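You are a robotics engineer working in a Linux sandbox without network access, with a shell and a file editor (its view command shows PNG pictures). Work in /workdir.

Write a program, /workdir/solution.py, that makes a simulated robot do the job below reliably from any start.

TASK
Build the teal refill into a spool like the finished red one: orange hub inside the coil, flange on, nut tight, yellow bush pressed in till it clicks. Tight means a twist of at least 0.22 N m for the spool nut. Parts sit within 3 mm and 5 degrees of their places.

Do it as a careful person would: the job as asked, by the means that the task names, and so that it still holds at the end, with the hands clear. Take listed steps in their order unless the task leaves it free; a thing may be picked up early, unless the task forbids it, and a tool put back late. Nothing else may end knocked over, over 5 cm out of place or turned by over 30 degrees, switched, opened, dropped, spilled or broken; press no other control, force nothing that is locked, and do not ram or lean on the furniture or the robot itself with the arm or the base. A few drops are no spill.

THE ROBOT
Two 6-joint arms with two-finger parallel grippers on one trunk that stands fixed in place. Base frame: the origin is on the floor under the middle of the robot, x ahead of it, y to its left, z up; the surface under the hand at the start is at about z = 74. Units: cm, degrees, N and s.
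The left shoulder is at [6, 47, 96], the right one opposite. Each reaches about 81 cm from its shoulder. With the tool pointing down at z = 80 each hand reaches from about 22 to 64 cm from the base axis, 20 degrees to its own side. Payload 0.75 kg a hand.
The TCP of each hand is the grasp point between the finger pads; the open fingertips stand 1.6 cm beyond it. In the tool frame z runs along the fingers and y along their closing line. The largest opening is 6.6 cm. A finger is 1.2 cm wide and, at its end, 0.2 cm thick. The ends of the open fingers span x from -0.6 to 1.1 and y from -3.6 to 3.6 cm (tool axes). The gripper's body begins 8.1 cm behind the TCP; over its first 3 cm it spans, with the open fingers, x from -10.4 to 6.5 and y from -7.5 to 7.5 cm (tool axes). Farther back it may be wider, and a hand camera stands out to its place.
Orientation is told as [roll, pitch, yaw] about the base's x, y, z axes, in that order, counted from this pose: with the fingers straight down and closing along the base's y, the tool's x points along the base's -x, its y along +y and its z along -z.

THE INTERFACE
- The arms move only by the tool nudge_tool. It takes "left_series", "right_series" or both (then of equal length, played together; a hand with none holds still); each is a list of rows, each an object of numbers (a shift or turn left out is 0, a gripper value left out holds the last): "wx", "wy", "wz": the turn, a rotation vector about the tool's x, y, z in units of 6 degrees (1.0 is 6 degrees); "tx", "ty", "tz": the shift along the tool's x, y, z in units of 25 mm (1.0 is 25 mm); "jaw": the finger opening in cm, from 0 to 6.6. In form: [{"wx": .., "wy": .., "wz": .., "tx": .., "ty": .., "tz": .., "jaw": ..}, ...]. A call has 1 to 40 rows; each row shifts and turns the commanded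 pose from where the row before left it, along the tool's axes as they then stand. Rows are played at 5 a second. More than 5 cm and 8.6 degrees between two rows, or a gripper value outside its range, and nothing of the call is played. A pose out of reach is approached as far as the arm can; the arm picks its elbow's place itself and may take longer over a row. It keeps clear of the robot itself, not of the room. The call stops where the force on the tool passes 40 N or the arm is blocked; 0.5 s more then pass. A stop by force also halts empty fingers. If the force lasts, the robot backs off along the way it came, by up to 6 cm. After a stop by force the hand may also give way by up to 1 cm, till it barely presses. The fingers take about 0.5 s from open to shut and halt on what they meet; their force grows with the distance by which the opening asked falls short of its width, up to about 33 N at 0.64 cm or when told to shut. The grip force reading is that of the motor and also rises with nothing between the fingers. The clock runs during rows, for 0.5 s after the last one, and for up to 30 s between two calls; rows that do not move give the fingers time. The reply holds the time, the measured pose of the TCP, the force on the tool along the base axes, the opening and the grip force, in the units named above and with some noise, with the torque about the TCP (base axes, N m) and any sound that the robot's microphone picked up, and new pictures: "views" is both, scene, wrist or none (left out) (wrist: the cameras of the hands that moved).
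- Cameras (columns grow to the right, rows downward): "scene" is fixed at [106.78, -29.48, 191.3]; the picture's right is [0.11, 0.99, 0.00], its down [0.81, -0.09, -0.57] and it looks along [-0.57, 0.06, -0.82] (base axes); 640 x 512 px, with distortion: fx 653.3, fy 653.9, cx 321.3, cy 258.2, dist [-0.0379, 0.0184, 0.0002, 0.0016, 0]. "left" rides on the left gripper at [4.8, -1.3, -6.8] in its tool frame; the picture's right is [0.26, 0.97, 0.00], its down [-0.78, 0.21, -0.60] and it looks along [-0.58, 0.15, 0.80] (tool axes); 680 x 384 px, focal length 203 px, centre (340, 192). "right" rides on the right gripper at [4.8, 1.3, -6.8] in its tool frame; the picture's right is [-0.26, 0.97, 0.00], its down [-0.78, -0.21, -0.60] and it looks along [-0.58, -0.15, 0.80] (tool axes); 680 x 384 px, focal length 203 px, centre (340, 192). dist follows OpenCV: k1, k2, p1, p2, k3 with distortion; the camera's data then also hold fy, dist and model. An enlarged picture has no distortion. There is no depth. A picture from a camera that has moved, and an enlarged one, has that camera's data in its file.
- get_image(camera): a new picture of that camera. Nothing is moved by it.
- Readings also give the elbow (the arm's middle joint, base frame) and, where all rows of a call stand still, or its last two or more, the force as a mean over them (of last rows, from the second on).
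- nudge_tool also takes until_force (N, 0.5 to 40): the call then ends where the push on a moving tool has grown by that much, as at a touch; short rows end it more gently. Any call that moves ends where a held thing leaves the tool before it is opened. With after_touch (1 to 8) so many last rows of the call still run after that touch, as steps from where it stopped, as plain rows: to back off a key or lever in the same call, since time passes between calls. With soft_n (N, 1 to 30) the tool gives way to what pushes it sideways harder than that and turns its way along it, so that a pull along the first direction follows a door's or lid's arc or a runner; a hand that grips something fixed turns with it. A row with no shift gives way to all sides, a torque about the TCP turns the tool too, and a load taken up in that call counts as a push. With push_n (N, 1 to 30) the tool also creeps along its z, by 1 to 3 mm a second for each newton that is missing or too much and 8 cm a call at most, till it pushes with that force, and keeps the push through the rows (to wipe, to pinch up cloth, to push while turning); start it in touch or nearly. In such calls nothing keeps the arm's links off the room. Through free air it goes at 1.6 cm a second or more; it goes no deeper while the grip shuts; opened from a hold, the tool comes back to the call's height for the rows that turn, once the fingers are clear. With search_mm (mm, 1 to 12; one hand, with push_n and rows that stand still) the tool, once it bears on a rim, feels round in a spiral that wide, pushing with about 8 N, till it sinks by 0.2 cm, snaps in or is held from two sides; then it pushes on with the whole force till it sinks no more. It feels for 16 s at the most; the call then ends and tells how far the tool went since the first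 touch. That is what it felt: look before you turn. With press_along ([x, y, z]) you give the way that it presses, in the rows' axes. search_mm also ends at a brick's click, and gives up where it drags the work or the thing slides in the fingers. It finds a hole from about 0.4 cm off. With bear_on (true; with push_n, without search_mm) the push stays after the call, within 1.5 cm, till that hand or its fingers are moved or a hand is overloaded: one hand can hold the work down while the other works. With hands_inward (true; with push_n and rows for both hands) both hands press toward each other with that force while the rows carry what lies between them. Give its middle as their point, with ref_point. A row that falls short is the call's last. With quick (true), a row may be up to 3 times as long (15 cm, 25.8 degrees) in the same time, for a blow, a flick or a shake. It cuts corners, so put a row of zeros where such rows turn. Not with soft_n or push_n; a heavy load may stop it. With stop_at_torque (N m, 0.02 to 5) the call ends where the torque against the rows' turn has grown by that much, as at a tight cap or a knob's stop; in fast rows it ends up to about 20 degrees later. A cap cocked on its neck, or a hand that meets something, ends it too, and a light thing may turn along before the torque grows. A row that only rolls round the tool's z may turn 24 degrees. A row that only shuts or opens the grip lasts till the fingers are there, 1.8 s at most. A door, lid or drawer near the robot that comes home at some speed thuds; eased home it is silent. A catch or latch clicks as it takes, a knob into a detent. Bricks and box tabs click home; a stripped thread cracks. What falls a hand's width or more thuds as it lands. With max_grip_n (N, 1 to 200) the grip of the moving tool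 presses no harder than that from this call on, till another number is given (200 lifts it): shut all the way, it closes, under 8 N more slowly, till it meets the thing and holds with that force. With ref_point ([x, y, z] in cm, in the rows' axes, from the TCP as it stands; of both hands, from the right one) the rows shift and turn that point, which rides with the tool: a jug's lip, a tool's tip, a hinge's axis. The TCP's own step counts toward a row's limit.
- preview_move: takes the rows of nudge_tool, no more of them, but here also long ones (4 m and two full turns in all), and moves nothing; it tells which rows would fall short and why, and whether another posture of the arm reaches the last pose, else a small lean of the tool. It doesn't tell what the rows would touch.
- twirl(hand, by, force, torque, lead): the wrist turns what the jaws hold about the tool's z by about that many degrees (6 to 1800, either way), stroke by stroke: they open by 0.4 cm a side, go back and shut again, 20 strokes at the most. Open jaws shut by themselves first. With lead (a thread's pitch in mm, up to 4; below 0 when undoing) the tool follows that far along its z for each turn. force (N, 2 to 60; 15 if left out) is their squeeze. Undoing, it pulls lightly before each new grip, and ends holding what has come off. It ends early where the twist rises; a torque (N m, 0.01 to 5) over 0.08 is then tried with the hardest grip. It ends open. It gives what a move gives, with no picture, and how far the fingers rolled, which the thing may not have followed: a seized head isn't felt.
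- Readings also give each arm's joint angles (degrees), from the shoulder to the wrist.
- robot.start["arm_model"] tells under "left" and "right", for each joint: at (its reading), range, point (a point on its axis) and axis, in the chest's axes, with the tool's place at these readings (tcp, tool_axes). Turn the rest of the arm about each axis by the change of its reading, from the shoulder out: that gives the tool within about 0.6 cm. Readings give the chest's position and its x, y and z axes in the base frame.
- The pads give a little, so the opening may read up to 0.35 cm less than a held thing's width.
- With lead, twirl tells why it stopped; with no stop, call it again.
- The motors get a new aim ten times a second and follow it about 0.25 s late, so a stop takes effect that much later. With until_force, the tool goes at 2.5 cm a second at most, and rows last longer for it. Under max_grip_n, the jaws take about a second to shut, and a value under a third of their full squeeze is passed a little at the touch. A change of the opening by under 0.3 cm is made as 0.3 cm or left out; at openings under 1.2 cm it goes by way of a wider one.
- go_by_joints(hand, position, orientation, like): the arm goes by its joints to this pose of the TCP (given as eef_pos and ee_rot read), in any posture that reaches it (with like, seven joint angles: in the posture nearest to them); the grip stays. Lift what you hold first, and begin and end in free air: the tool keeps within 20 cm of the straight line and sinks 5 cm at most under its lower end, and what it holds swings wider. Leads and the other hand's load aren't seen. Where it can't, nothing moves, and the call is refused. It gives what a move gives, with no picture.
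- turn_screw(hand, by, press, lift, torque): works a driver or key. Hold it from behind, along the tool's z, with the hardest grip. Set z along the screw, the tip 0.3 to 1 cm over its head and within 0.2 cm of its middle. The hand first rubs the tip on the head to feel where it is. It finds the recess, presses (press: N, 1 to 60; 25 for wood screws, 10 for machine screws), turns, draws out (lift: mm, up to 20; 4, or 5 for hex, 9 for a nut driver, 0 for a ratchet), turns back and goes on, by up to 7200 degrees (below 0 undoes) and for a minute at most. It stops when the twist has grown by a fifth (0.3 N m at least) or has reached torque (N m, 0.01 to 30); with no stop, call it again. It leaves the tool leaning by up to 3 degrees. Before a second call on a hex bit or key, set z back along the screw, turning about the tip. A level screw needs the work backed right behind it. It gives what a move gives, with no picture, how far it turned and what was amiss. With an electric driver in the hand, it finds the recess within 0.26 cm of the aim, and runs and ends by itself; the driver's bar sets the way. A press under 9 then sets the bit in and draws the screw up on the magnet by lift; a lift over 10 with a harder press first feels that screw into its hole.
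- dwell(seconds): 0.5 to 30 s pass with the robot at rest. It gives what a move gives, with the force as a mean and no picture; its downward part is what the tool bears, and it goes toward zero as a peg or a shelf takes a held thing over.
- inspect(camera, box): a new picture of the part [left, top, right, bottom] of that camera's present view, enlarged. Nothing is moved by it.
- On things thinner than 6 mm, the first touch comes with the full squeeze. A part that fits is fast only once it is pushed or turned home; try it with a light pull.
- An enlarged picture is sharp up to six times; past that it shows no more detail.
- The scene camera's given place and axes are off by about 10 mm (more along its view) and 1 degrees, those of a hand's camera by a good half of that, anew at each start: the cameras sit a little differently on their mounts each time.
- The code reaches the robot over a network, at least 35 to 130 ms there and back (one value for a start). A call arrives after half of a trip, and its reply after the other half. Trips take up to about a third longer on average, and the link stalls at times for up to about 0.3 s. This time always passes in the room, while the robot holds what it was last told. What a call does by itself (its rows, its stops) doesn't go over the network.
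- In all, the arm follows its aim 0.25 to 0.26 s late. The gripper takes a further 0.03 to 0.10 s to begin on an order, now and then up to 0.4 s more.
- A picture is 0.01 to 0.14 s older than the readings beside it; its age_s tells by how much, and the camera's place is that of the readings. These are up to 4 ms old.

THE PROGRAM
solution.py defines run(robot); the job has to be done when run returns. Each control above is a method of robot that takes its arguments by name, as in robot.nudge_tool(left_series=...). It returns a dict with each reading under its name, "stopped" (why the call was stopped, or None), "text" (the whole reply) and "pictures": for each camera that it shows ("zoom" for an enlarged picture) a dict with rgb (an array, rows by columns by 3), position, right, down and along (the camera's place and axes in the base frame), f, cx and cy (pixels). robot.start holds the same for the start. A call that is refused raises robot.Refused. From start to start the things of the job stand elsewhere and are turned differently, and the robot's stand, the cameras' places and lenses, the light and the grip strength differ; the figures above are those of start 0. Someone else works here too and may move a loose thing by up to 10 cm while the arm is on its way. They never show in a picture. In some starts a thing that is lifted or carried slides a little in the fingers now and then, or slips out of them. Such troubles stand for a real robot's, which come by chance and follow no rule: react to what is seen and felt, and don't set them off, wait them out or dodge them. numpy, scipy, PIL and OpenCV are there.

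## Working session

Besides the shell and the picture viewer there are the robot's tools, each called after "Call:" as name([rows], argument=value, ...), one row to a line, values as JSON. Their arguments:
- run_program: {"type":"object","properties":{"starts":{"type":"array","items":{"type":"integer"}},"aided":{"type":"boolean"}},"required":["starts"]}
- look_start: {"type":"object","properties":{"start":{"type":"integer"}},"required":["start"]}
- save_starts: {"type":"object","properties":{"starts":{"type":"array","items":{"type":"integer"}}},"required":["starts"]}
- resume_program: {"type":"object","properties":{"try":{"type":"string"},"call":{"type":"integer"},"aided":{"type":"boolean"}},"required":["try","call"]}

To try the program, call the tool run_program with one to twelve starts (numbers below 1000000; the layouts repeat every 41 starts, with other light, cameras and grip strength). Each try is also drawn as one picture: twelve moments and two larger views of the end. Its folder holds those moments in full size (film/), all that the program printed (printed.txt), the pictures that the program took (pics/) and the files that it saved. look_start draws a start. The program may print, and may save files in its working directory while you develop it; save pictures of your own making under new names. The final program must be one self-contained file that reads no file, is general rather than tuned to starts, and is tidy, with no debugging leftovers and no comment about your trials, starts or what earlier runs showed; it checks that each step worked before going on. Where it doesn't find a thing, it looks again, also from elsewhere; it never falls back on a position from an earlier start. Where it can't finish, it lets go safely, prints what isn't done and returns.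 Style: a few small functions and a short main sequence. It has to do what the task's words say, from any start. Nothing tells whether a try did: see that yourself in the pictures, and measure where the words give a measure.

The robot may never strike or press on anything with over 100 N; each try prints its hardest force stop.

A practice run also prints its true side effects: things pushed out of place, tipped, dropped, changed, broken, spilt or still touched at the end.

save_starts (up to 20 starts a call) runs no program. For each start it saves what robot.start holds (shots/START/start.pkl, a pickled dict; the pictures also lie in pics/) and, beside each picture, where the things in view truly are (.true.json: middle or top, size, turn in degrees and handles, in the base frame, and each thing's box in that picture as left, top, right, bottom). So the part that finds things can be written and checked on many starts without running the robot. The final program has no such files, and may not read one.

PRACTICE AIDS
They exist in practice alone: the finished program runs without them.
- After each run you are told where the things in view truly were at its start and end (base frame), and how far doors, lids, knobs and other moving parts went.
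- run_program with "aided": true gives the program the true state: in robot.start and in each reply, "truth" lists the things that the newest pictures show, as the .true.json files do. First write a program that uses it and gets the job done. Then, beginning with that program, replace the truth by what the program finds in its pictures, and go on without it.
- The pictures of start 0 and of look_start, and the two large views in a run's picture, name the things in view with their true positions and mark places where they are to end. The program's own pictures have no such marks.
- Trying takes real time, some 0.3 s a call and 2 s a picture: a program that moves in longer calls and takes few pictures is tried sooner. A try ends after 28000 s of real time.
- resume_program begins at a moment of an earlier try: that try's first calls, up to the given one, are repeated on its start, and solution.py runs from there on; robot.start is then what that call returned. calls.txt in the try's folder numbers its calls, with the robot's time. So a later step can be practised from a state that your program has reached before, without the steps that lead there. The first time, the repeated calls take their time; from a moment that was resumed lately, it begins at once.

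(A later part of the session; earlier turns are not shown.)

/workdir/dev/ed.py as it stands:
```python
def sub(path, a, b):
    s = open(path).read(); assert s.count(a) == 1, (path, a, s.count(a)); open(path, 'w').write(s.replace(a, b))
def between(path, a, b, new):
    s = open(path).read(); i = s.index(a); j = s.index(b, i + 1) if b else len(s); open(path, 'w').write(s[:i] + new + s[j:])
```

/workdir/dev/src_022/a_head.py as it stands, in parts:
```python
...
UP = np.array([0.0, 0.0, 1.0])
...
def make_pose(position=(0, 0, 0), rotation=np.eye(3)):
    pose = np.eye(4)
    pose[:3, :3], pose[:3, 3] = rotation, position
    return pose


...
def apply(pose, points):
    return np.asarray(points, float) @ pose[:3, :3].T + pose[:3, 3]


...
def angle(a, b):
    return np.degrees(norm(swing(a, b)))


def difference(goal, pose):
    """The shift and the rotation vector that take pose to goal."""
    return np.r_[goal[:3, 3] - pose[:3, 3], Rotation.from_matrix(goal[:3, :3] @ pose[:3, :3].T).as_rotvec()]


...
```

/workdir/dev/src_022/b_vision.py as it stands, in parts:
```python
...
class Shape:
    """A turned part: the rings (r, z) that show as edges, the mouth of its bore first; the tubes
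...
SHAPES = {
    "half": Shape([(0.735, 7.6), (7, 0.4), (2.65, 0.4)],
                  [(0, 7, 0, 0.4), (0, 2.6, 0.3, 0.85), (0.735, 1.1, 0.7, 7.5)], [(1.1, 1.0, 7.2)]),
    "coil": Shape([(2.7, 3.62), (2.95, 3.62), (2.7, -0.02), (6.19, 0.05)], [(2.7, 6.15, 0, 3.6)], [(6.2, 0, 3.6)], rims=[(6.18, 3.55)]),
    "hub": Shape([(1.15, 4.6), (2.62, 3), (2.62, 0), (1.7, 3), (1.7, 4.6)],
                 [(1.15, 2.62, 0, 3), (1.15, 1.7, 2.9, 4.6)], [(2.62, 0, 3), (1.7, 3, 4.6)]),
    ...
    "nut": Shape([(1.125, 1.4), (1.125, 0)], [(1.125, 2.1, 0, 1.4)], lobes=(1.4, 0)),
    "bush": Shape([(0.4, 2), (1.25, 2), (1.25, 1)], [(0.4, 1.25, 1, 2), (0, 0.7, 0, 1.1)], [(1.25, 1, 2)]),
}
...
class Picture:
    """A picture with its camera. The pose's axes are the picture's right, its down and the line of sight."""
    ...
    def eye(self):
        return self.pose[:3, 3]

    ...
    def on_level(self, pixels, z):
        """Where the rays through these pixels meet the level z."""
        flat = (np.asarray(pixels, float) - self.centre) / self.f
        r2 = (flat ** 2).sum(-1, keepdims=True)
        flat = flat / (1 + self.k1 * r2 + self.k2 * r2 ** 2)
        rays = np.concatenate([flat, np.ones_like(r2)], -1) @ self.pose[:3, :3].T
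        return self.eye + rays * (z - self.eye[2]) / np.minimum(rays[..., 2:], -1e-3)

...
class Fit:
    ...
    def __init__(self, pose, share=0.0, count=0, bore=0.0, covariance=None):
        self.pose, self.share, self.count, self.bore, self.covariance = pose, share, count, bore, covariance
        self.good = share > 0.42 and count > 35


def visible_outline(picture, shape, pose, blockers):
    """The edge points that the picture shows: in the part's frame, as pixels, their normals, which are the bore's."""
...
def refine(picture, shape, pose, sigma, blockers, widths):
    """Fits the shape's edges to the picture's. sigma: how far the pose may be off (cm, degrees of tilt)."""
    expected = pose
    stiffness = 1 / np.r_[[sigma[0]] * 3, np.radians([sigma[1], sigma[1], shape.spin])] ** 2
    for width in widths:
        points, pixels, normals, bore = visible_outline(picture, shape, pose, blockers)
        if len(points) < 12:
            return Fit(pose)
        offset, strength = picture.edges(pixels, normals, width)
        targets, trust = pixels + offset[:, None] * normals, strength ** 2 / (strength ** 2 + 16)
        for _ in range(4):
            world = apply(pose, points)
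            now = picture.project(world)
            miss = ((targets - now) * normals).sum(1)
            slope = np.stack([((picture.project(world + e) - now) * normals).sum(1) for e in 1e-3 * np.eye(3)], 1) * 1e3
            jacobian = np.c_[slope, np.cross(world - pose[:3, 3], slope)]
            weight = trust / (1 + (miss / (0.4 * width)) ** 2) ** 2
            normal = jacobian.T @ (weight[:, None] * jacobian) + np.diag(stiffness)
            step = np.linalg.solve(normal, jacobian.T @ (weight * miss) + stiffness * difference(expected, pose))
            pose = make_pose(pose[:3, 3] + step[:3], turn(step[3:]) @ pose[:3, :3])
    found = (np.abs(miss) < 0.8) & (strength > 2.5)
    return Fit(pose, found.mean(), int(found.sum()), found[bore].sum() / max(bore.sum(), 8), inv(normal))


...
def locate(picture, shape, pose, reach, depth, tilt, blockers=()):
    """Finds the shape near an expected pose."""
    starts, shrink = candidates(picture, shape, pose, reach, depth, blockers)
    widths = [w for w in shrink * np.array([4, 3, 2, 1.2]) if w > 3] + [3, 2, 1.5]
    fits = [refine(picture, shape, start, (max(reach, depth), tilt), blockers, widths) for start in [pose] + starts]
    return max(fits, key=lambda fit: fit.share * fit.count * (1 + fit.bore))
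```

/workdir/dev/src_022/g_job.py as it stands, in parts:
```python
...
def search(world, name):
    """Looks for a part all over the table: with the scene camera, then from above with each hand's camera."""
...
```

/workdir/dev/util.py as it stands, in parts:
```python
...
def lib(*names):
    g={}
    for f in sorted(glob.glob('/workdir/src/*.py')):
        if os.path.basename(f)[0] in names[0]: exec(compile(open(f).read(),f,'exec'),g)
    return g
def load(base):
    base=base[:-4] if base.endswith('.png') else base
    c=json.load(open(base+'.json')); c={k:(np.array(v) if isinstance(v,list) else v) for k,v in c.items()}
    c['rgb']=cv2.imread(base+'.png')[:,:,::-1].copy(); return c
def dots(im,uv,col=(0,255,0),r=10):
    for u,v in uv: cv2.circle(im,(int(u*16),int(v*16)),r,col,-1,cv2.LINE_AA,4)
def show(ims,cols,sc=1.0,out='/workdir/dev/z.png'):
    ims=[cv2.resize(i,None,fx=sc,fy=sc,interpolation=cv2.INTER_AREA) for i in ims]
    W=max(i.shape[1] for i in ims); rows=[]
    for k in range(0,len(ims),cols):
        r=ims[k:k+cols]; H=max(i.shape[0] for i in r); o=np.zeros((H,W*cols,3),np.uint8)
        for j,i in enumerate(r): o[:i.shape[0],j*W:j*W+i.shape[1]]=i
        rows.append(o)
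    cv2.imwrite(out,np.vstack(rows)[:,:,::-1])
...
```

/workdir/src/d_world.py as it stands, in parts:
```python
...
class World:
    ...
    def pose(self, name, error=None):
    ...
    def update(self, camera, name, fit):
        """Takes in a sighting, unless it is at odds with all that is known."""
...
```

View /workdir/start0/pics/000_scene.png

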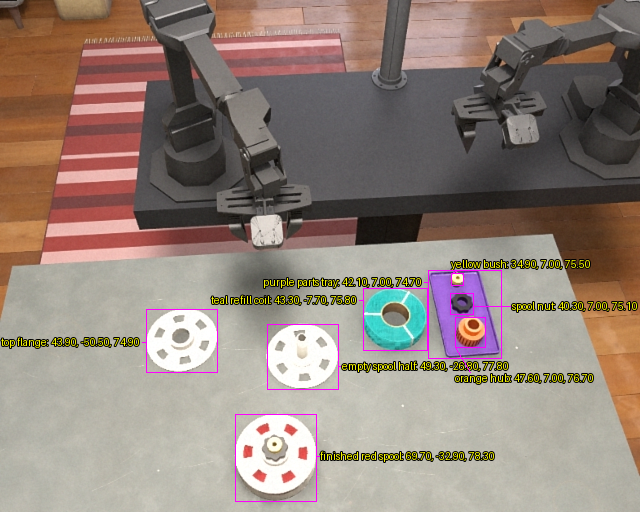

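```bash
cd /workdir; d=$(ls -d runs/022_* | head -1); echo $d; grep -E "fit[0-9]+ wrist (bush|hub)" $d/log.txt | awk '{print $1,$2,$4,$5,$6}' | tr '\n' ';' | cut -c1-1200; echo; cat dev/mont.py; cat dev/util.py; tail -30 runs/021_start0/log.txt | cut -c1-150
```

```text
runs/022_start11
[58] fit023 hub sh0.83 n242;[60] fit024 hub sh0.92 n252;[64] fit025 hub sh0.94 n242;[68] fit026 hub sh0.88 n193;[70] fit027 hub sh0.88 n194;[72] fit028 hub sh0.85 n188;[74] fit029 hub sh0.84 n185;[84] fit030 hub sh0.86 n253;[89] fit031 hub sh0.91 n263;[91] fit032 hub sh0.87 n251;[93] fit033 hub sh0.88 n225;[99] fit034 hub sh0.90 n207;[101] fit035 hub sh0.86 n196;[103] fit036 hub sh0.77 n176;[107] fit039 hub sh0.82 n189;[109] fit040 hub sh0.83 n190;[126] fit043 hub sh0.83 n191;[127] fit044 hub sh0.83 n189;[130] fit045 hub sh0.82 n187;[134] fit048 hub sh0.86 n197;[136] fit049 hub sh0.87 n200;[161] fit052 hub sh0.74 n101;[167] fit055 hub sh0.88 n177;[339] fit115 bush sh0.71 n102;[341] fit116 bush sh0.74 n107;[343] fit117 bush sh0.69 n100;[348] fit118 bush sh0.78 n85;[350] fit119 bush sh0.74 n81;[352] fit120 bush sh0.81 n89;[356] fit123 bush sh0.73 n80;[358] fit124 bush sh0.69 n75;[370] fit127 bush sh0.77 n85;[376] fit130 bush sh0.67 n96;[397] fit137 bush sh0.85 n120;

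import sys,cv2,numpy as np,os
# mont.py cols scale files...
cols=int(sys.argv[1]); sc=float(sys.argv[2]); ims=[]
for f in sys.argv[3:]:
    im=cv2.imread(f); im=cv2.resize(im,None,fx=sc,fy=sc,interpolation=cv2.INTER_AREA)
    cv2.putText(im,os.path.basename(f)[:-4],(3,14),0,0.45,(0,0,255),1,cv2.LINE_AA); ims.append(im)
W=max(i.shape[1] for i in ims); rows=[]
for k in range(0,len(ims),cols):
    r=ims[k:k+cols]; H=max(i.shape[0] for i in r); o=np.zeros((H,W*cols,3),np.uint8)
    for j,i in enumerate(r): o[:i.shape[0],j*W:j*W+i.shape[1]]=i
    rows.append(o)
cv2.imwrite('/workdir/dev/z.png',np.vstack(rows))
import json,pickle,glob,os,sys,time,cv2,numpy as np
np.set_printoptions(suppress=True,linewidth=200,precision=2)
def lib(*names):
    g={}
    for f in sorted(glob.glob('/workdir/src/*.py')):
        if os.path.basename(f)[0] in names[0]: exec(compile(open(f).read(),f,'exec'),g)
    return g
def load(base):
    base=base[:-4] if base.endswith('.png') else base
    c=json.load(open(base+'.json')); c={k:(np.array(v) if isinstance(v,list) else v) for k,v in c.items()}
    c['rgb']=cv2.imread(base+'.png')[:,:,::-1].copy(); return c
def dots(im,uv,col=(0,255,0),r=10):
    for u,v in uv: cv2.circle(im,(int(u*16),int(v*16)),r,col,-1,cv2.LINE_AA,4)
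def show(ims,cols,sc=1.0,out='/workdir/dev/z.png'):
    ims=[cv2.resize(i,None,fx=sc,fy=sc,interpolation=cv2.INTER_AREA) for i in ims]
    W=max(i.shape[1] for i in ims); rows=[]
    for k in range(0,len(ims),cols):
        r=ims[k:k+cols]; H=max(i.shape[0] for i in r); o=np.zeros((H,W*cols,3),np.uint8)
        for j,i in enumerate(r): o[:i.shape[0],j*W:j*W+i.shape[1]]=i
        rows.append(o)
    cv2.imwrite(out,np.vstack(rows)[:,:,::-1])
def true_things(log0):
    return {t['name'].split()[-1]:t for t in log0}
[354]    fit146 wrist bush sh0.16 n24 b0.20 reach1.8 d[ 0.5  -0.35  0.87] tilt[-0.22 -1.15]
[355]    fit147 wrist bush sh0.00 n0 b0.00 reach1.8 d[0. 0. 0.] tilt[0. 0.]
[356]    fit148 wrist bush sh0.21 n31 b0.00 reach1.8 d[-1.6  -0.05  2.32] tilt[ 0.28 -0.89]
[357]    fit149 wrist bush sh0.41 n7 b0.00 reach1.8 d[ 0.43 -2.75  1.5 ] tilt[-0.26 -0.18]
[358] TROUBLE in search the bush cannot be found
[358] TROUBLE in take_stock the bush cannot be found
[358] TAKE_STOCK bush
[360] SEARCH bush
[362]    fit150 scene bush sh0.39 n43 b0.31 reach1.8 d[-1.53 -0.05 -2.81] tilt[-0.49 -0.16]
[363]    fit151 scene bush sh0.31 n34 b0.31 reach1.8 d[ 1.21  1.7  -0.34] tilt[ 0.12 -0.11]
[364]    fit152 scene bush sh0.00 n0 b0.00 reach1.8 d[0. 0. 0.] tilt[0. 0.]
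[365]    fit153 scene bush sh0.09 n13 b0.27 reach1.8 d[-0.12  0.79  1.13] tilt[-0.07  0.06]
[366]    fit154 scene bush sh0.00 n0 b0.00 reach1.8 d[0. 0. 0.] tilt[0. 0.]
[369]    fit155 wrist bush sh0.21 n31 b0.22 reach1.8 d[0.02 0.06 0.13] tilt[ 4.84 -4.2 ]
[370]    fit156 wrist bush sh0.09 n12 b0.00 reach1.8 d[-1.04  0.68 -0.33] tilt[-0.56  1.49]
[371]    fit157 wrist bush sh0.00 n0 b0.00 reach1.8 d[0. 0. 0.] tilt[0. 0.]
[372]    fit158 wrist bush sh0.00 n0 b0.00 reach1.8 d[0. 0. 0.] tilt[0. 0.]
[373]    fit159 wrist bush sh0.07 n10 b0.00 reach1.8 d[-0.67  1.98  2.55] tilt[-0.33 11.96]
[377]    fit160 wrist bush sh0.32 n47 b0.24 reach1.8 d[ 0.51 -0.   -0.94] tilt[ 0.13 -1.85]
[378]    fit161 wrist bush sh0.24 n35 b0.20 reach1.8 d[ 1.65  2.39 -1.6 ] tilt[ 7.26 -0.96]
[379]    fit162 wrist bush sh0.28 n41 b0.31 reach1.8 d[-2.52  0.14  1.08] tilt[-0.34  2.86]
[380]    fit163 wrist bush sh0.00 n0 b0.00 reach1.8 d[0. 0. 0.] tilt[0. 0.]
[381]    fit164 wrist bush sh0.25 n14 b0.31 reach1.8 d[ 1.75 -0.67 -1.78] tilt[-0.44  2.09]
[385]    fit165 wrist bush sh0.22 n32 b0.00 reach1.8 d[ 1.   -0.04  1.58] tilt[ 0.28 -1.98]
[386]    fit166 wrist bush sh0.47 n20 b0.00 reach1.8 d[ 2.12  2.67 -2.39] tilt[ 0.27 -1.08]
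[387]    fit167 wrist bush sh0.00 n0 b0.00 reach1.8 d[0. 0. 0.] tilt[0. 0.]
[388]    fit168 wrist bush sh0.22 n32 b0.00 reach1.8 d[-1.42  0.    1.51] tilt[ 0.57 -1.69]
[389]    fit169 wrist bush sh0.00 n0 b0.00 reach1.8 d[0. 0. 0.] tilt[0. 0.]
[390] TROUBLE in search the bush cannot be found
[390] TROUBLE in take_stock the bush cannot be found
```

```bash
cd /workdir; d=runs/022_start11; python3 dev/mont.py 3 0.7 $d/fit115.jpg $d/fit116.jpg $d/fit117.jpg $d/fit120.jpg $d/fit024.jpg $d/fit027.jpg runs/021_start0/fit150.jpg runs/021_start0/fit155.jpg runs/021_start0/fit160.jpg
```

```text
(no output)
```

View /workdir/dev/z.png

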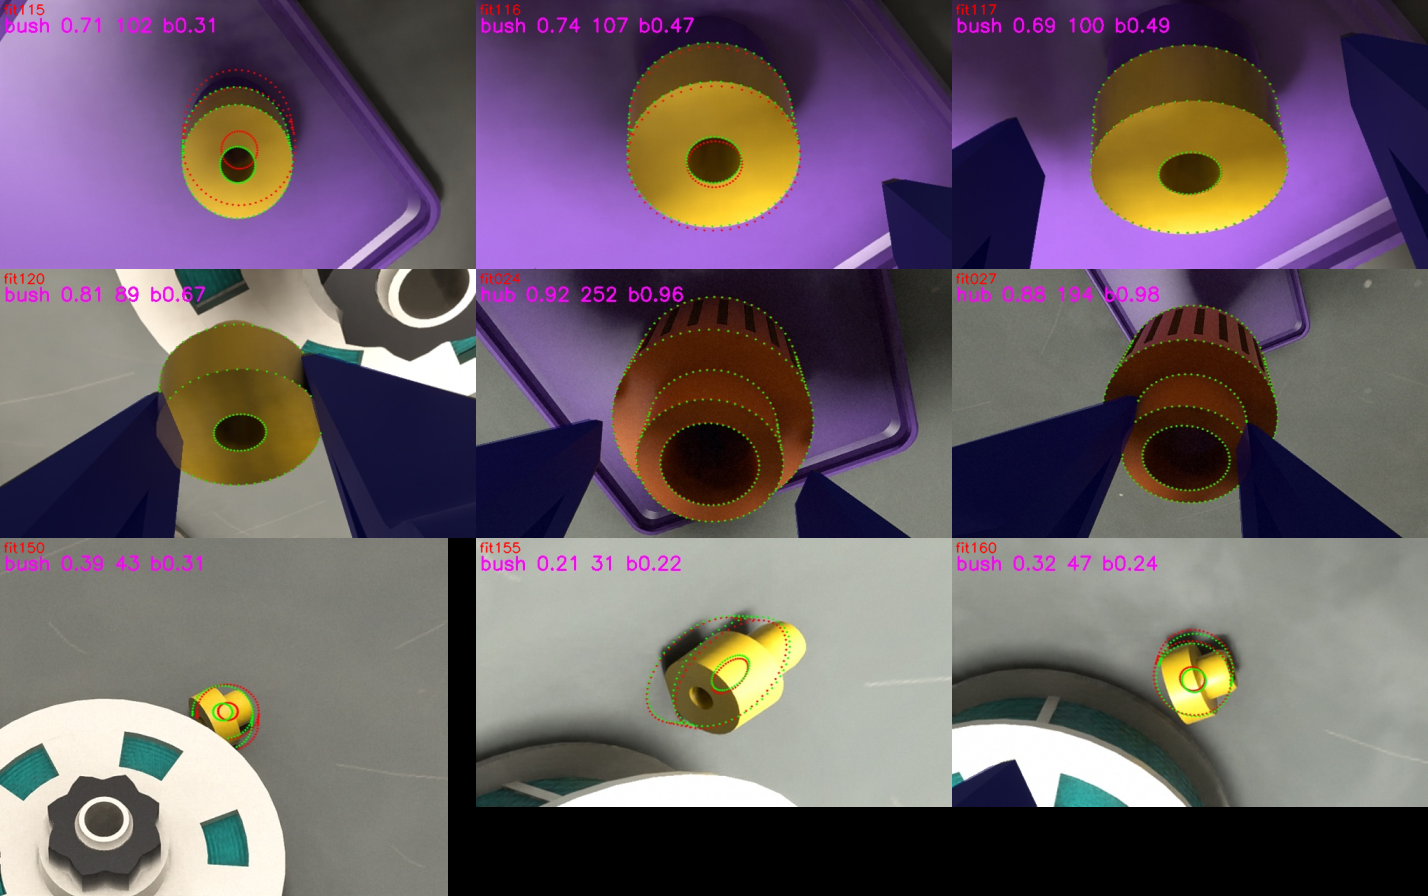

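```bash
cd /workdir; cat > /tmp/e2.py <<'EOF'
import sys; sys.path.insert(0, "dev")
from ed import *
b = "src/b_vision.py"
sub(b, '''[(1.15, 4.6), (2.62, 3), (2.62, 0), (1.7, 3), (1.7, 4.6)],''', '''[(1.15, 4.6), (2.62, 3), (2.62, 0), (1.7, 3), (1.7, 4.6), (1.15, 0)],''')
sub(b, '''Shape([(0.4, 2), (1.25, 2), (1.25, 1)], [(0.4, 1.25, 1, 2), (0, 0.7, 0, 1.1)], [(1.25, 1, 2)]),''',
 '''Shape([(0.4, 2), (1.25, 2), (1.25, 1), (0.7, 1), (0.7, 0)],
                  [(0, 1.25, 1, 2), (0, 0.7, 0, 1.1)], [(1.25, 1, 2), (0.7, 0, 1)]),''')
sub(b, '''    stiffness = 1 / np.r_[[sigma[0]] * 3, np.radians([sigma[1], sigma[1], shape.spin])] ** 2
''', '''    axes = np.kron(np.eye(2), pose[:3, :3])
    stiffness = axes / np.r_[[sigma[0]] * 3, np.radians([sigma[1], sigma[1], shape.spin])] ** 2 @ axes.T
''')
sub(b, "+ np.diag(stiffness)\n", "+ stiffness\n")
sub(b, "+ stiffness * difference(expected, pose))", "+ stiffness @ difference(expected, pose))")
sub(b, '''        self.good = share > 0.42 and count > 35
''', '''        self.good, self.merit = share > 0.42 and count > 35, share * count * (1 + bore)
''')
sub(b, "key=lambda fit: fit.share * fit.count * (1 + fit.bore))", "key=lambda fit: fit.merit)")
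EOF
python3 /tmp/e2.py; grep -n "get_image\|inspect" runs/021_start0/calls.txt | sed -n '150,162p' | cut -c1-140; ls runs/021_start0/pics | grep -E "^(36[0-9]|37[0-9])" | head -30 | tr '\n' ' '; ls runs/021_start0/pics | wc -l;  ls runs/021_start0/pics | tail -4
```

```text
346:346 433.6 s inspect
347:347 433.9 s inspect
348:348 434.2 s inspect
349:349 434.6 s inspect
352:352 440.3 s get_image
353:353 440.7 s inspect
354:354 441.1 s inspect
355:355 441.5 s inspect
356:356 441.7 s inspect
357:357 442.1 s inspect
361:361 448.3 s get_image
362:362 448.8 s inspect
363:363 449.1 s inspect
360_zoom.json 360_zoom.png 361_zoom.json 361_zoom.png 362_zoom.json 362_zoom.png 367_scene.json 367_scene.png 368_zoom.json 368_zoom.png 369_zoom.json 369_zoom.png 370_zoom.json 370_zoom.png 371_zoom.json 371_zoom.png 372_zoom.json 372_zoom.png 374_right.json 374_right.png 375_zoom.json 375_zoom.png 376_zoom.json 376_zoom.png 377_zoom.json 377_zoom.png 378_zoom.json 378_zoom.png 379_zoom.json 379_zoom.png 372
427_zoom.json
427_zoom.png
428_zoom.json
428_zoom.png
```

```bash
cd /workdir; cat > dev/t_fall.py <<'EOF'
import sys; sys.path.insert(0,'/workdir/dev')
from util import *
g=lib('abc'); globals().update(g)
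shape=SHAPES['bush']
ims=[]
for f in ['368','375','383','369','376','384','385']:
    d=load('/workdir/runs/021_start0/pics/%s_zoom'%f); p=Picture(d)
    r,gr,b=cv2.split(p.tone); m=np.maximum(gr-b-np.abs(r-gr),0)
    m=cv2.GaussianBlur(m,(0,0),8); v,u=np.unravel_index(m.argmax(),m.shape)
    mid=p.on_level([u+8,v-6],76.0)
    t=time.time(); res=[]
    for tilt,yaws in ((0,[0]),(180,[0]),(62,range(0,360,45)),(90,range(0,360,45)),(120,range(0,360,45))):
        for yaw in yaws:
            R=Rotation.from_euler('yz',[tilt,yaw],degrees=True).as_matrix()
            fit=locate(p,shape,make_pose(mid,R)@make_pose(-shape.height/2*UP),1.8,5,20)
            res.append((fit.merit,tilt,yaw,fit))
    res.sort(key=lambda x:-x[0])
    print(f,'%.1fs'%(time.time()-t),[(round(m),ti,ya,round(ft.share,2),ft.count,round(ft.bore,2),round(angle(ft.pose[:3,2],UP))) for m,ti,ya,ft in res[:4]], apply(res[0][3].pose,[0,0,1]))
    im=d['rgb'].copy(); dots(im,visible_outline(p,shape,res[0][3].pose,[])[1],(255,0,0),14); ims.append(im[:384,:640])
show(ims,3,0.75)
EOF
python3 dev/t_fall.py
```

```text
368 3.6s [(61, 120, 315, np.float64(0.35), 88, np.float64(1.0), 112), (57, 90, 315, np.float64(0.34), 85, np.float64(1.0), 113), (56, 90, 270, np.float64(0.36), 91, np.float64(0.71), 102), (48, 62, 135, np.float64(0.31), 78, np.float64(1.0), 67)] [ 42.22 -21.05  72.65]
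375 3.8s [(40, 62, 135, np.float64(0.31), 72, np.float64(0.82), 68), (26, 120, 315, np.float64(0.28), 62, np.float64(0.51), 110), (26, 120, 225, np.float64(0.26), 60, np.float64(0.62), 125), (24, 90, 315, np.float64(0.29), 54, np.float64(0.56), 90)] [ 45.72 -20.38  71.92]
383 3.6s [(37, 62, 270, np.float64(0.31), 69, np.float64(0.73), 80), (35, 62, 315, np.float64(0.35), 65, np.float64(0.53), 64), (33, 120, 135, np.float64(0.43), 77, np.float64(0.0), 118), (30, 62, 45, np.float64(0.35), 64, np.float64(0.33), 58)] [ 41.91 -22.78  77.04]
369 3.3s [(63, 120, 315, np.float64(0.35), 89, np.float64(1.0), 113), (57, 90, 315, np.float64(0.34), 85, np.float64(1.0), 113), (51, 62, 135, np.float64(0.32), 80, np.float64(1.0), 67), (46, 90, 270, np.float64(0.33), 82, np.float64(0.73), 102)] [ 40.42 -20.94  69.49]
376 3.5s [(93, 120, 180, np.float64(0.44), 105, np.float64(1.0), 122), (48, 120, 225, np.float64(0.33), 76, np.float64(0.89), 128), (38, 62, 0, np.float64(0.32), 77, np.float64(0.56), 57), (37, 90, 135, np.float64(0.34), 79, np.float64(0.38), 87)] [ 56.08 -26.2   71.92]
384 2.8s [(23, 62, 0, np.float64(0.29), 51, np.float64(0.58), 64), (16, 90, 225, np.float64(0.28), 46, np.float64(0.27), 89), (12, 90, 315, np.float64(0.29), 29, np.float64(0.42), 86), (12, 90, 180, np.float64(0.25), 42, np.float64(0.09), 89)] [38.43 24.27 78.74]
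385 3.5s [(52, 62, 315, np.float64(0.37), 83, np.float64(0.71), 72), (43, 62, 45, np.float64(0.38), 70, np.float64(0.62), 58), (34, 62, 0, np.float64(0.35), 66, np.float64(0.44), 56), (33, 62, 270, np.float64(0.41), 76, np.float64(0.07), 66)] [ 43.09 -22.69  76.14]
```

View /workdir/dev/z.png

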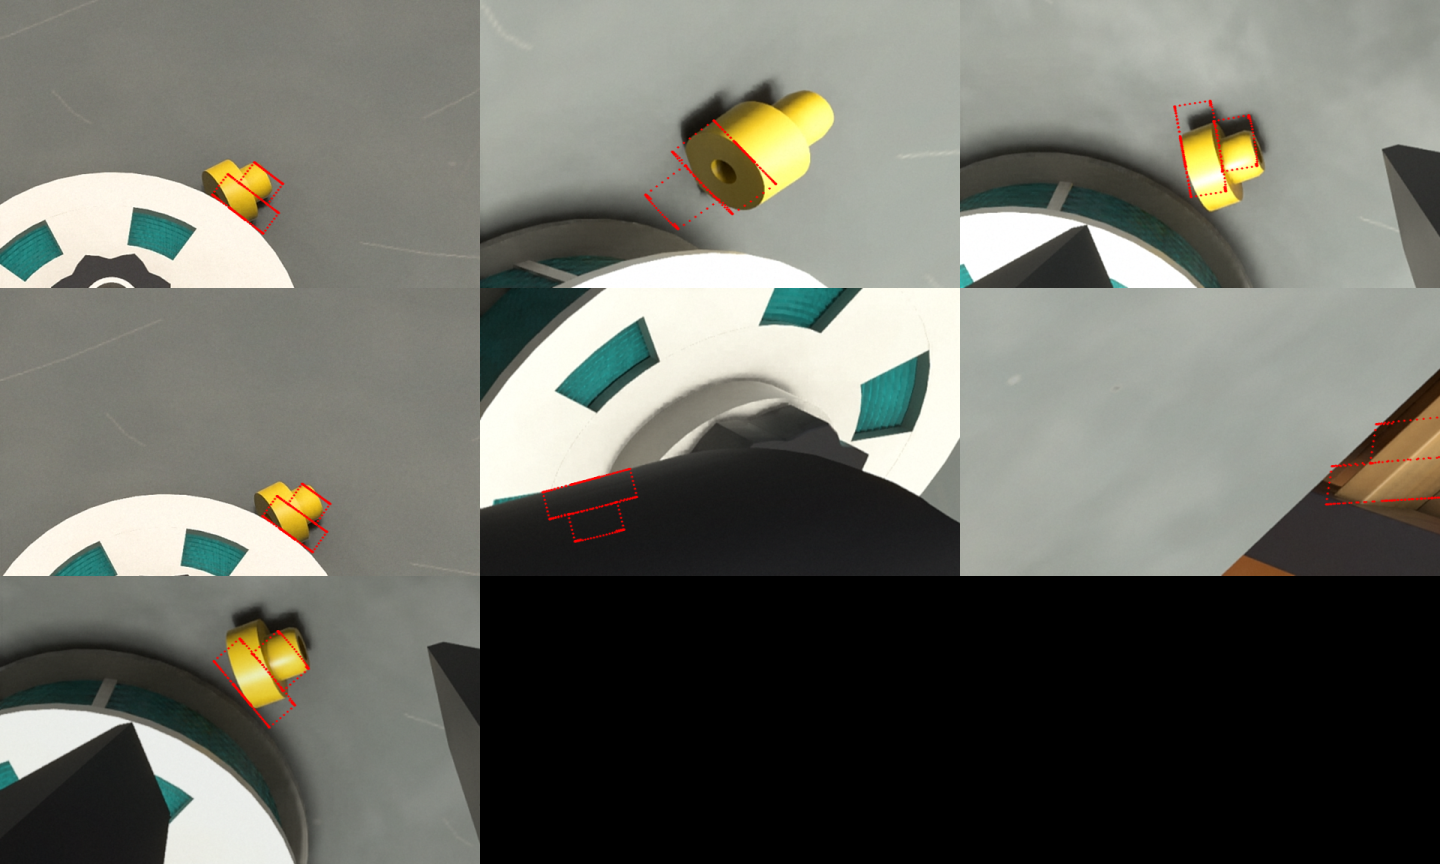

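```bash
cd /workdir; sed -i "s/for f in \[.*\]:/for f in ['368','375','383','385']:/; s/range(0,360,45)/range(0,360,20)/g; s/res.append((fit.merit,/res.append((100*fit.share*(fit.count>40),/; s/round(ft.share,2),//; s/round(ft.bore,2)/float(round(ft.bore,2))/; s/show(ims,3,0.75)/show(ims,2,1.0)/" dev/t_fall.py; python3 dev/t_fall.py; grep -h -i "bush" runs/021_start0/*.txt | tail -3 | cut -c1-300; python3 -c "
import json,glob
f=glob.glob('/workdir/shots/*/pics/000_scene.true.json')[0]
for t in json.load(open(f)) if isinstance(json.load(open(f)),list) else json.load(open(f))['things']:
    if 'bush' in t['name'] or 'hub' in t['name']: print(t)
"
```

```text
368 7.1s [(56, 90, 300, 104, 0.42, 89), (43, 120, 20, 109, 0.47, 117), (42, 62, 200, 105, 1.0, 64), (40, 90, 280, 101, 1.0, 103)] [ 43.51 -21.69  75.43]
375 7.7s [(74, 90, 300, 136, 0.89, 93), (73, 90, 280, 135, 0.89, 93), (49, 90, 120, 89, 0.0, 87), (40, 120, 280, 97, 1.0, 120)] [ 43.95 -21.52  75.15]
383 7.3s [(67, 90, 300, 122, 0.0, 90), (50, 62, 280, 115, 1.0, 78), (47, 62, 340, 107, 1.0, 64), (46, 62, 300, 104, 0.96, 77)] [ 43.25 -22.65  74.54]
385 7.5s [(64, 90, 300, 115, 0.0, 91), (47, 62, 300, 107, 1.0, 77), (45, 62, 340, 103, 1.0, 65), (44, 90, 120, 101, 1.0, 99)] [ 43.25 -22.64  74.54]
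[390] TROUBLE in search the bush cannot be found
[390] TROUBLE in take_stock the bush cannot be found
Stopped: the bush cannot be found. Not done: bush in the spindle, bush clicked home.
{'name': 'orange hub', 'centre': [42.3, -2.5, 76.7], 'size': [5.2, 5.2, 4.6], 'yaw': -89.0, 'tilt': 0, 'foot_top_z': [74.4, 79.0], 'box': [421, 375, 456, 415]}
{'name': 'yellow bush', 'centre': [29.6, -2.9, 75.5], 'size': [2.5, 2.5, 2.0], 'yaw': -89.0, 'tilt': 0, 'foot_top_z': [74.5, 76.5], 'box': [446, 333, 461, 347]}
```

View /workdir/dev/z.png

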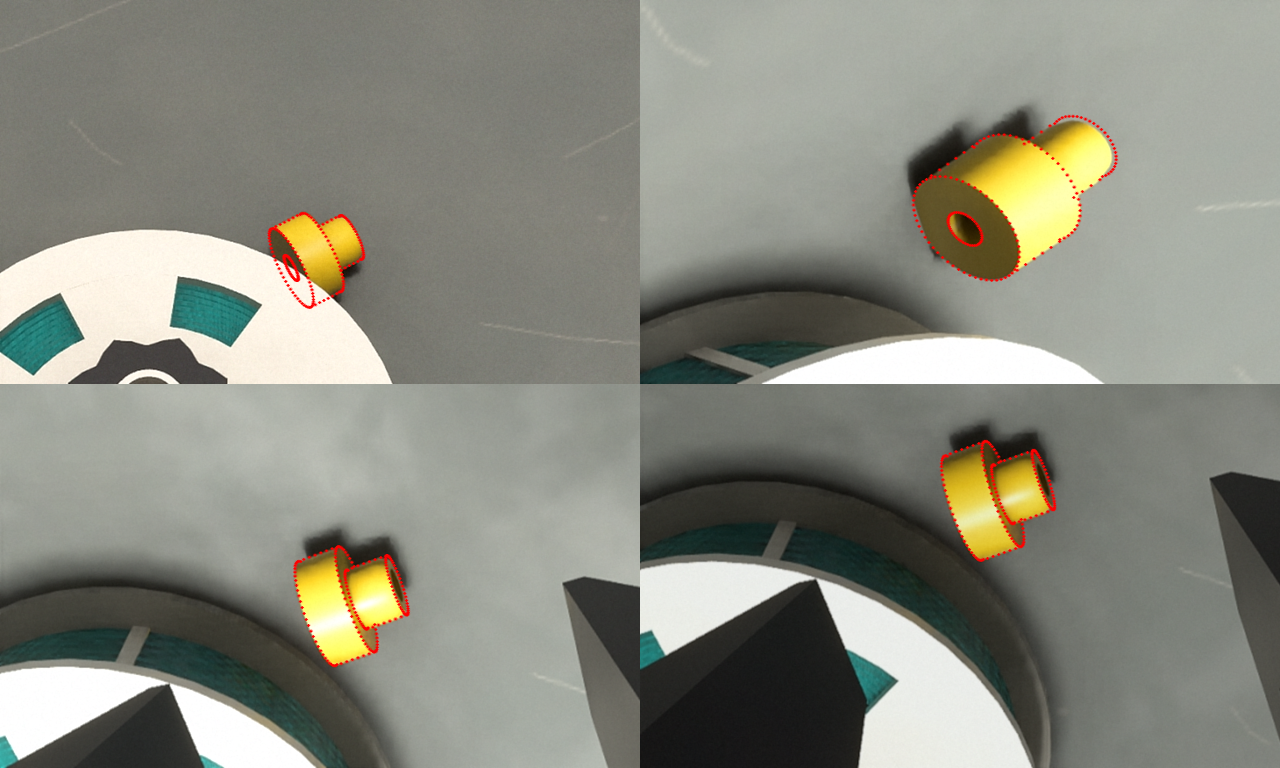

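```bash
cd /workdir; python3 - <<'EOF'
import glob,re,collections,numpy as np
S=collections.defaultdict(list)
for f in glob.glob('runs/02[12]_*/log.txt')+glob.glob('runs/019_*/log.txt'):
    seen=set()
    for l in open(f):
        m=re.search(r'fit\d+ (\w+) (\w+) sh([\d.]+) n(\d+) b([\d.]+) reach([\d.]+)',l)
        if m and m[1]=='scene' and float(m[3])>0.3: S[m[2]].append((float(m[3]),int(m[4]),float(m[5])))
for k,v in S.items(): print(k,' '.join('%.2f/%d/%.1f'%x for x in sorted(v)))
EOF
```

```text
half 0.40/106/0.0 0.51/137/0.0 0.53/142/0.0 0.53/142/0.0 0.54/144/0.0 0.55/146/0.0 0.55/147/0.0 0.55/148/0.0 0.55/148/0.0 0.55/148/0.0 0.56/149/0.0 0.57/151/0.0 0.57/153/0.0 0.57/153/0.1 0.58/156/0.0 0.58/158/0.1 0.58/161/0.1 0.59/165/0.1 0.60/166/0.1 0.91/255/1.0 0.91/255/1.0 0.92/251/1.0 0.92/256/1.0 0.92/257/1.0 0.93/258/1.0 0.94/251/1.0 0.94/251/1.0 0.94/253/1.0 0.94/256/1.0 0.94/260/1.0 0.94/261/1.0 0.94/261/1.0 0.95/261/1.0 0.95/263/1.0 0.96/255/1.0 0.96/255/1.0 0.96/256/1.0 0.96/256/1.0 0.96/256/1.0 0.96/256/1.0 0.96/257/1.0 0.96/258/1.0 0.96/266/1.0 0.97/259/1.0 0.97/259/1.0 0.98/261/1.0
coil 0.82/196/1.0 0.84/246/1.0 0.85/281/1.0 0.85/283/1.0 0.85/287/1.0 0.86/288/1.0 0.86/291/1.0 0.87/294/1.0 0.87/300/1.0 0.87/307/1.0 0.88/306/1.0 0.89/257/1.0 0.89/301/1.0 0.89/311/1.0 0.90/204/0.8 0.90/235/0.6 0.90/311/1.0 0.90/313/1.0 0.92/283/0.8 0.92/293/1.0 0.92/320/1.0 0.92/323/1.0 0.94/216/1.0 0.94/249/0.9 0.94/320/1.0 0.94/321/1.0 0.95/217/1.0 0.95/324/1.0 0.95/327/1.0 0.96/327/1.0 0.96/333/1.0 0.96/333/1.0 0.96/334/1.0 0.97/230/1.0
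hub 0.86/255/1.0 0.87/255/1.0 0.87/258/1.0 0.87/258/1.0 0.87/259/1.0 0.87/265/1.0 0.88/265/1.0 0.90/265/1.0 0.90/267/1.0 0.90/273/1.0 0.91/266/1.0 0.91/266/1.0 0.91/268/1.0 0.91/269/1.0 0.91/275/1.0 0.91/276/1.0 0.91/279/1.0 0.91/279/1.0 0.91/280/1.0 0.91/280/1.0 0.92/268/1.0 0.93/285/1.0 0.94/289/1.0
flange 0.85/270/1.0 0.85/270/1.0 0.91/290/1.0 0.92/210/0.0 0.92/292/1.0 0.92/293/1.0 0.93/296/1.0 0.94/216/0.0 0.94/216/0.0 0.94/298/1.0 0.94/299/1.0 0.94/299/1.0 0.95/217/0.0 0.95/217/0.0 0.95/303/1.0 0.96/220/0.0 0.96/283/1.0 0.96/305/1.0 0.97/308/1.0 0.97/308/1.0 0.97/308/1.0 0.97/309/1.0 0.97/309/1.0 0.98/313/1.0 0.98/313/1.0 0.98/313/1.0 0.98/313/1.0 0.99/313/1.0 0.99/313/1.0 0.99/314/1.0 0.99/314/1.0
nut 0.67/125/0.8 0.69/129/0.9 0.69/132/1.0 0.70/130/1.0 0.71/133/0.9 0.71/134/1.0 0.73/138/1.0 0.74/139/1.0 0.75/141/1.0 0.77/141/1.0 0.77/144/1.0 0.77/145/1.0 0.78/145/1.0 0.78/147/1.0 0.85/161/0.9 0.85/161/0.9 0.87/154/1.0 0.87/154/1.0 0.87/162/1.0
bush 0.31/34/0.3 0.35/39/0.4 0.37/40/0.4 0.39/43/0.3 0.85/125/0.9 0.86/127/0.9 0.88/128/0.7 0.91/133/0.8 0.91/134/0.8 0.92/134/0.8 0.92/134/1.0 0.93/136/1.0 0.93/136/1.0 0.93/136/1.0 0.93/137/1.0 0.94/137/1.0 0.94/137/1.0 0.94/138/1.0 0.95/138/0.9 0.95/139/1.0 0.95/139/1.0 0.96/140/1.0 0.96/141/1.0 0.96/141/1.0 0.96/141/1.0 0.97/141/1.0 0.97/142/1.0
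```

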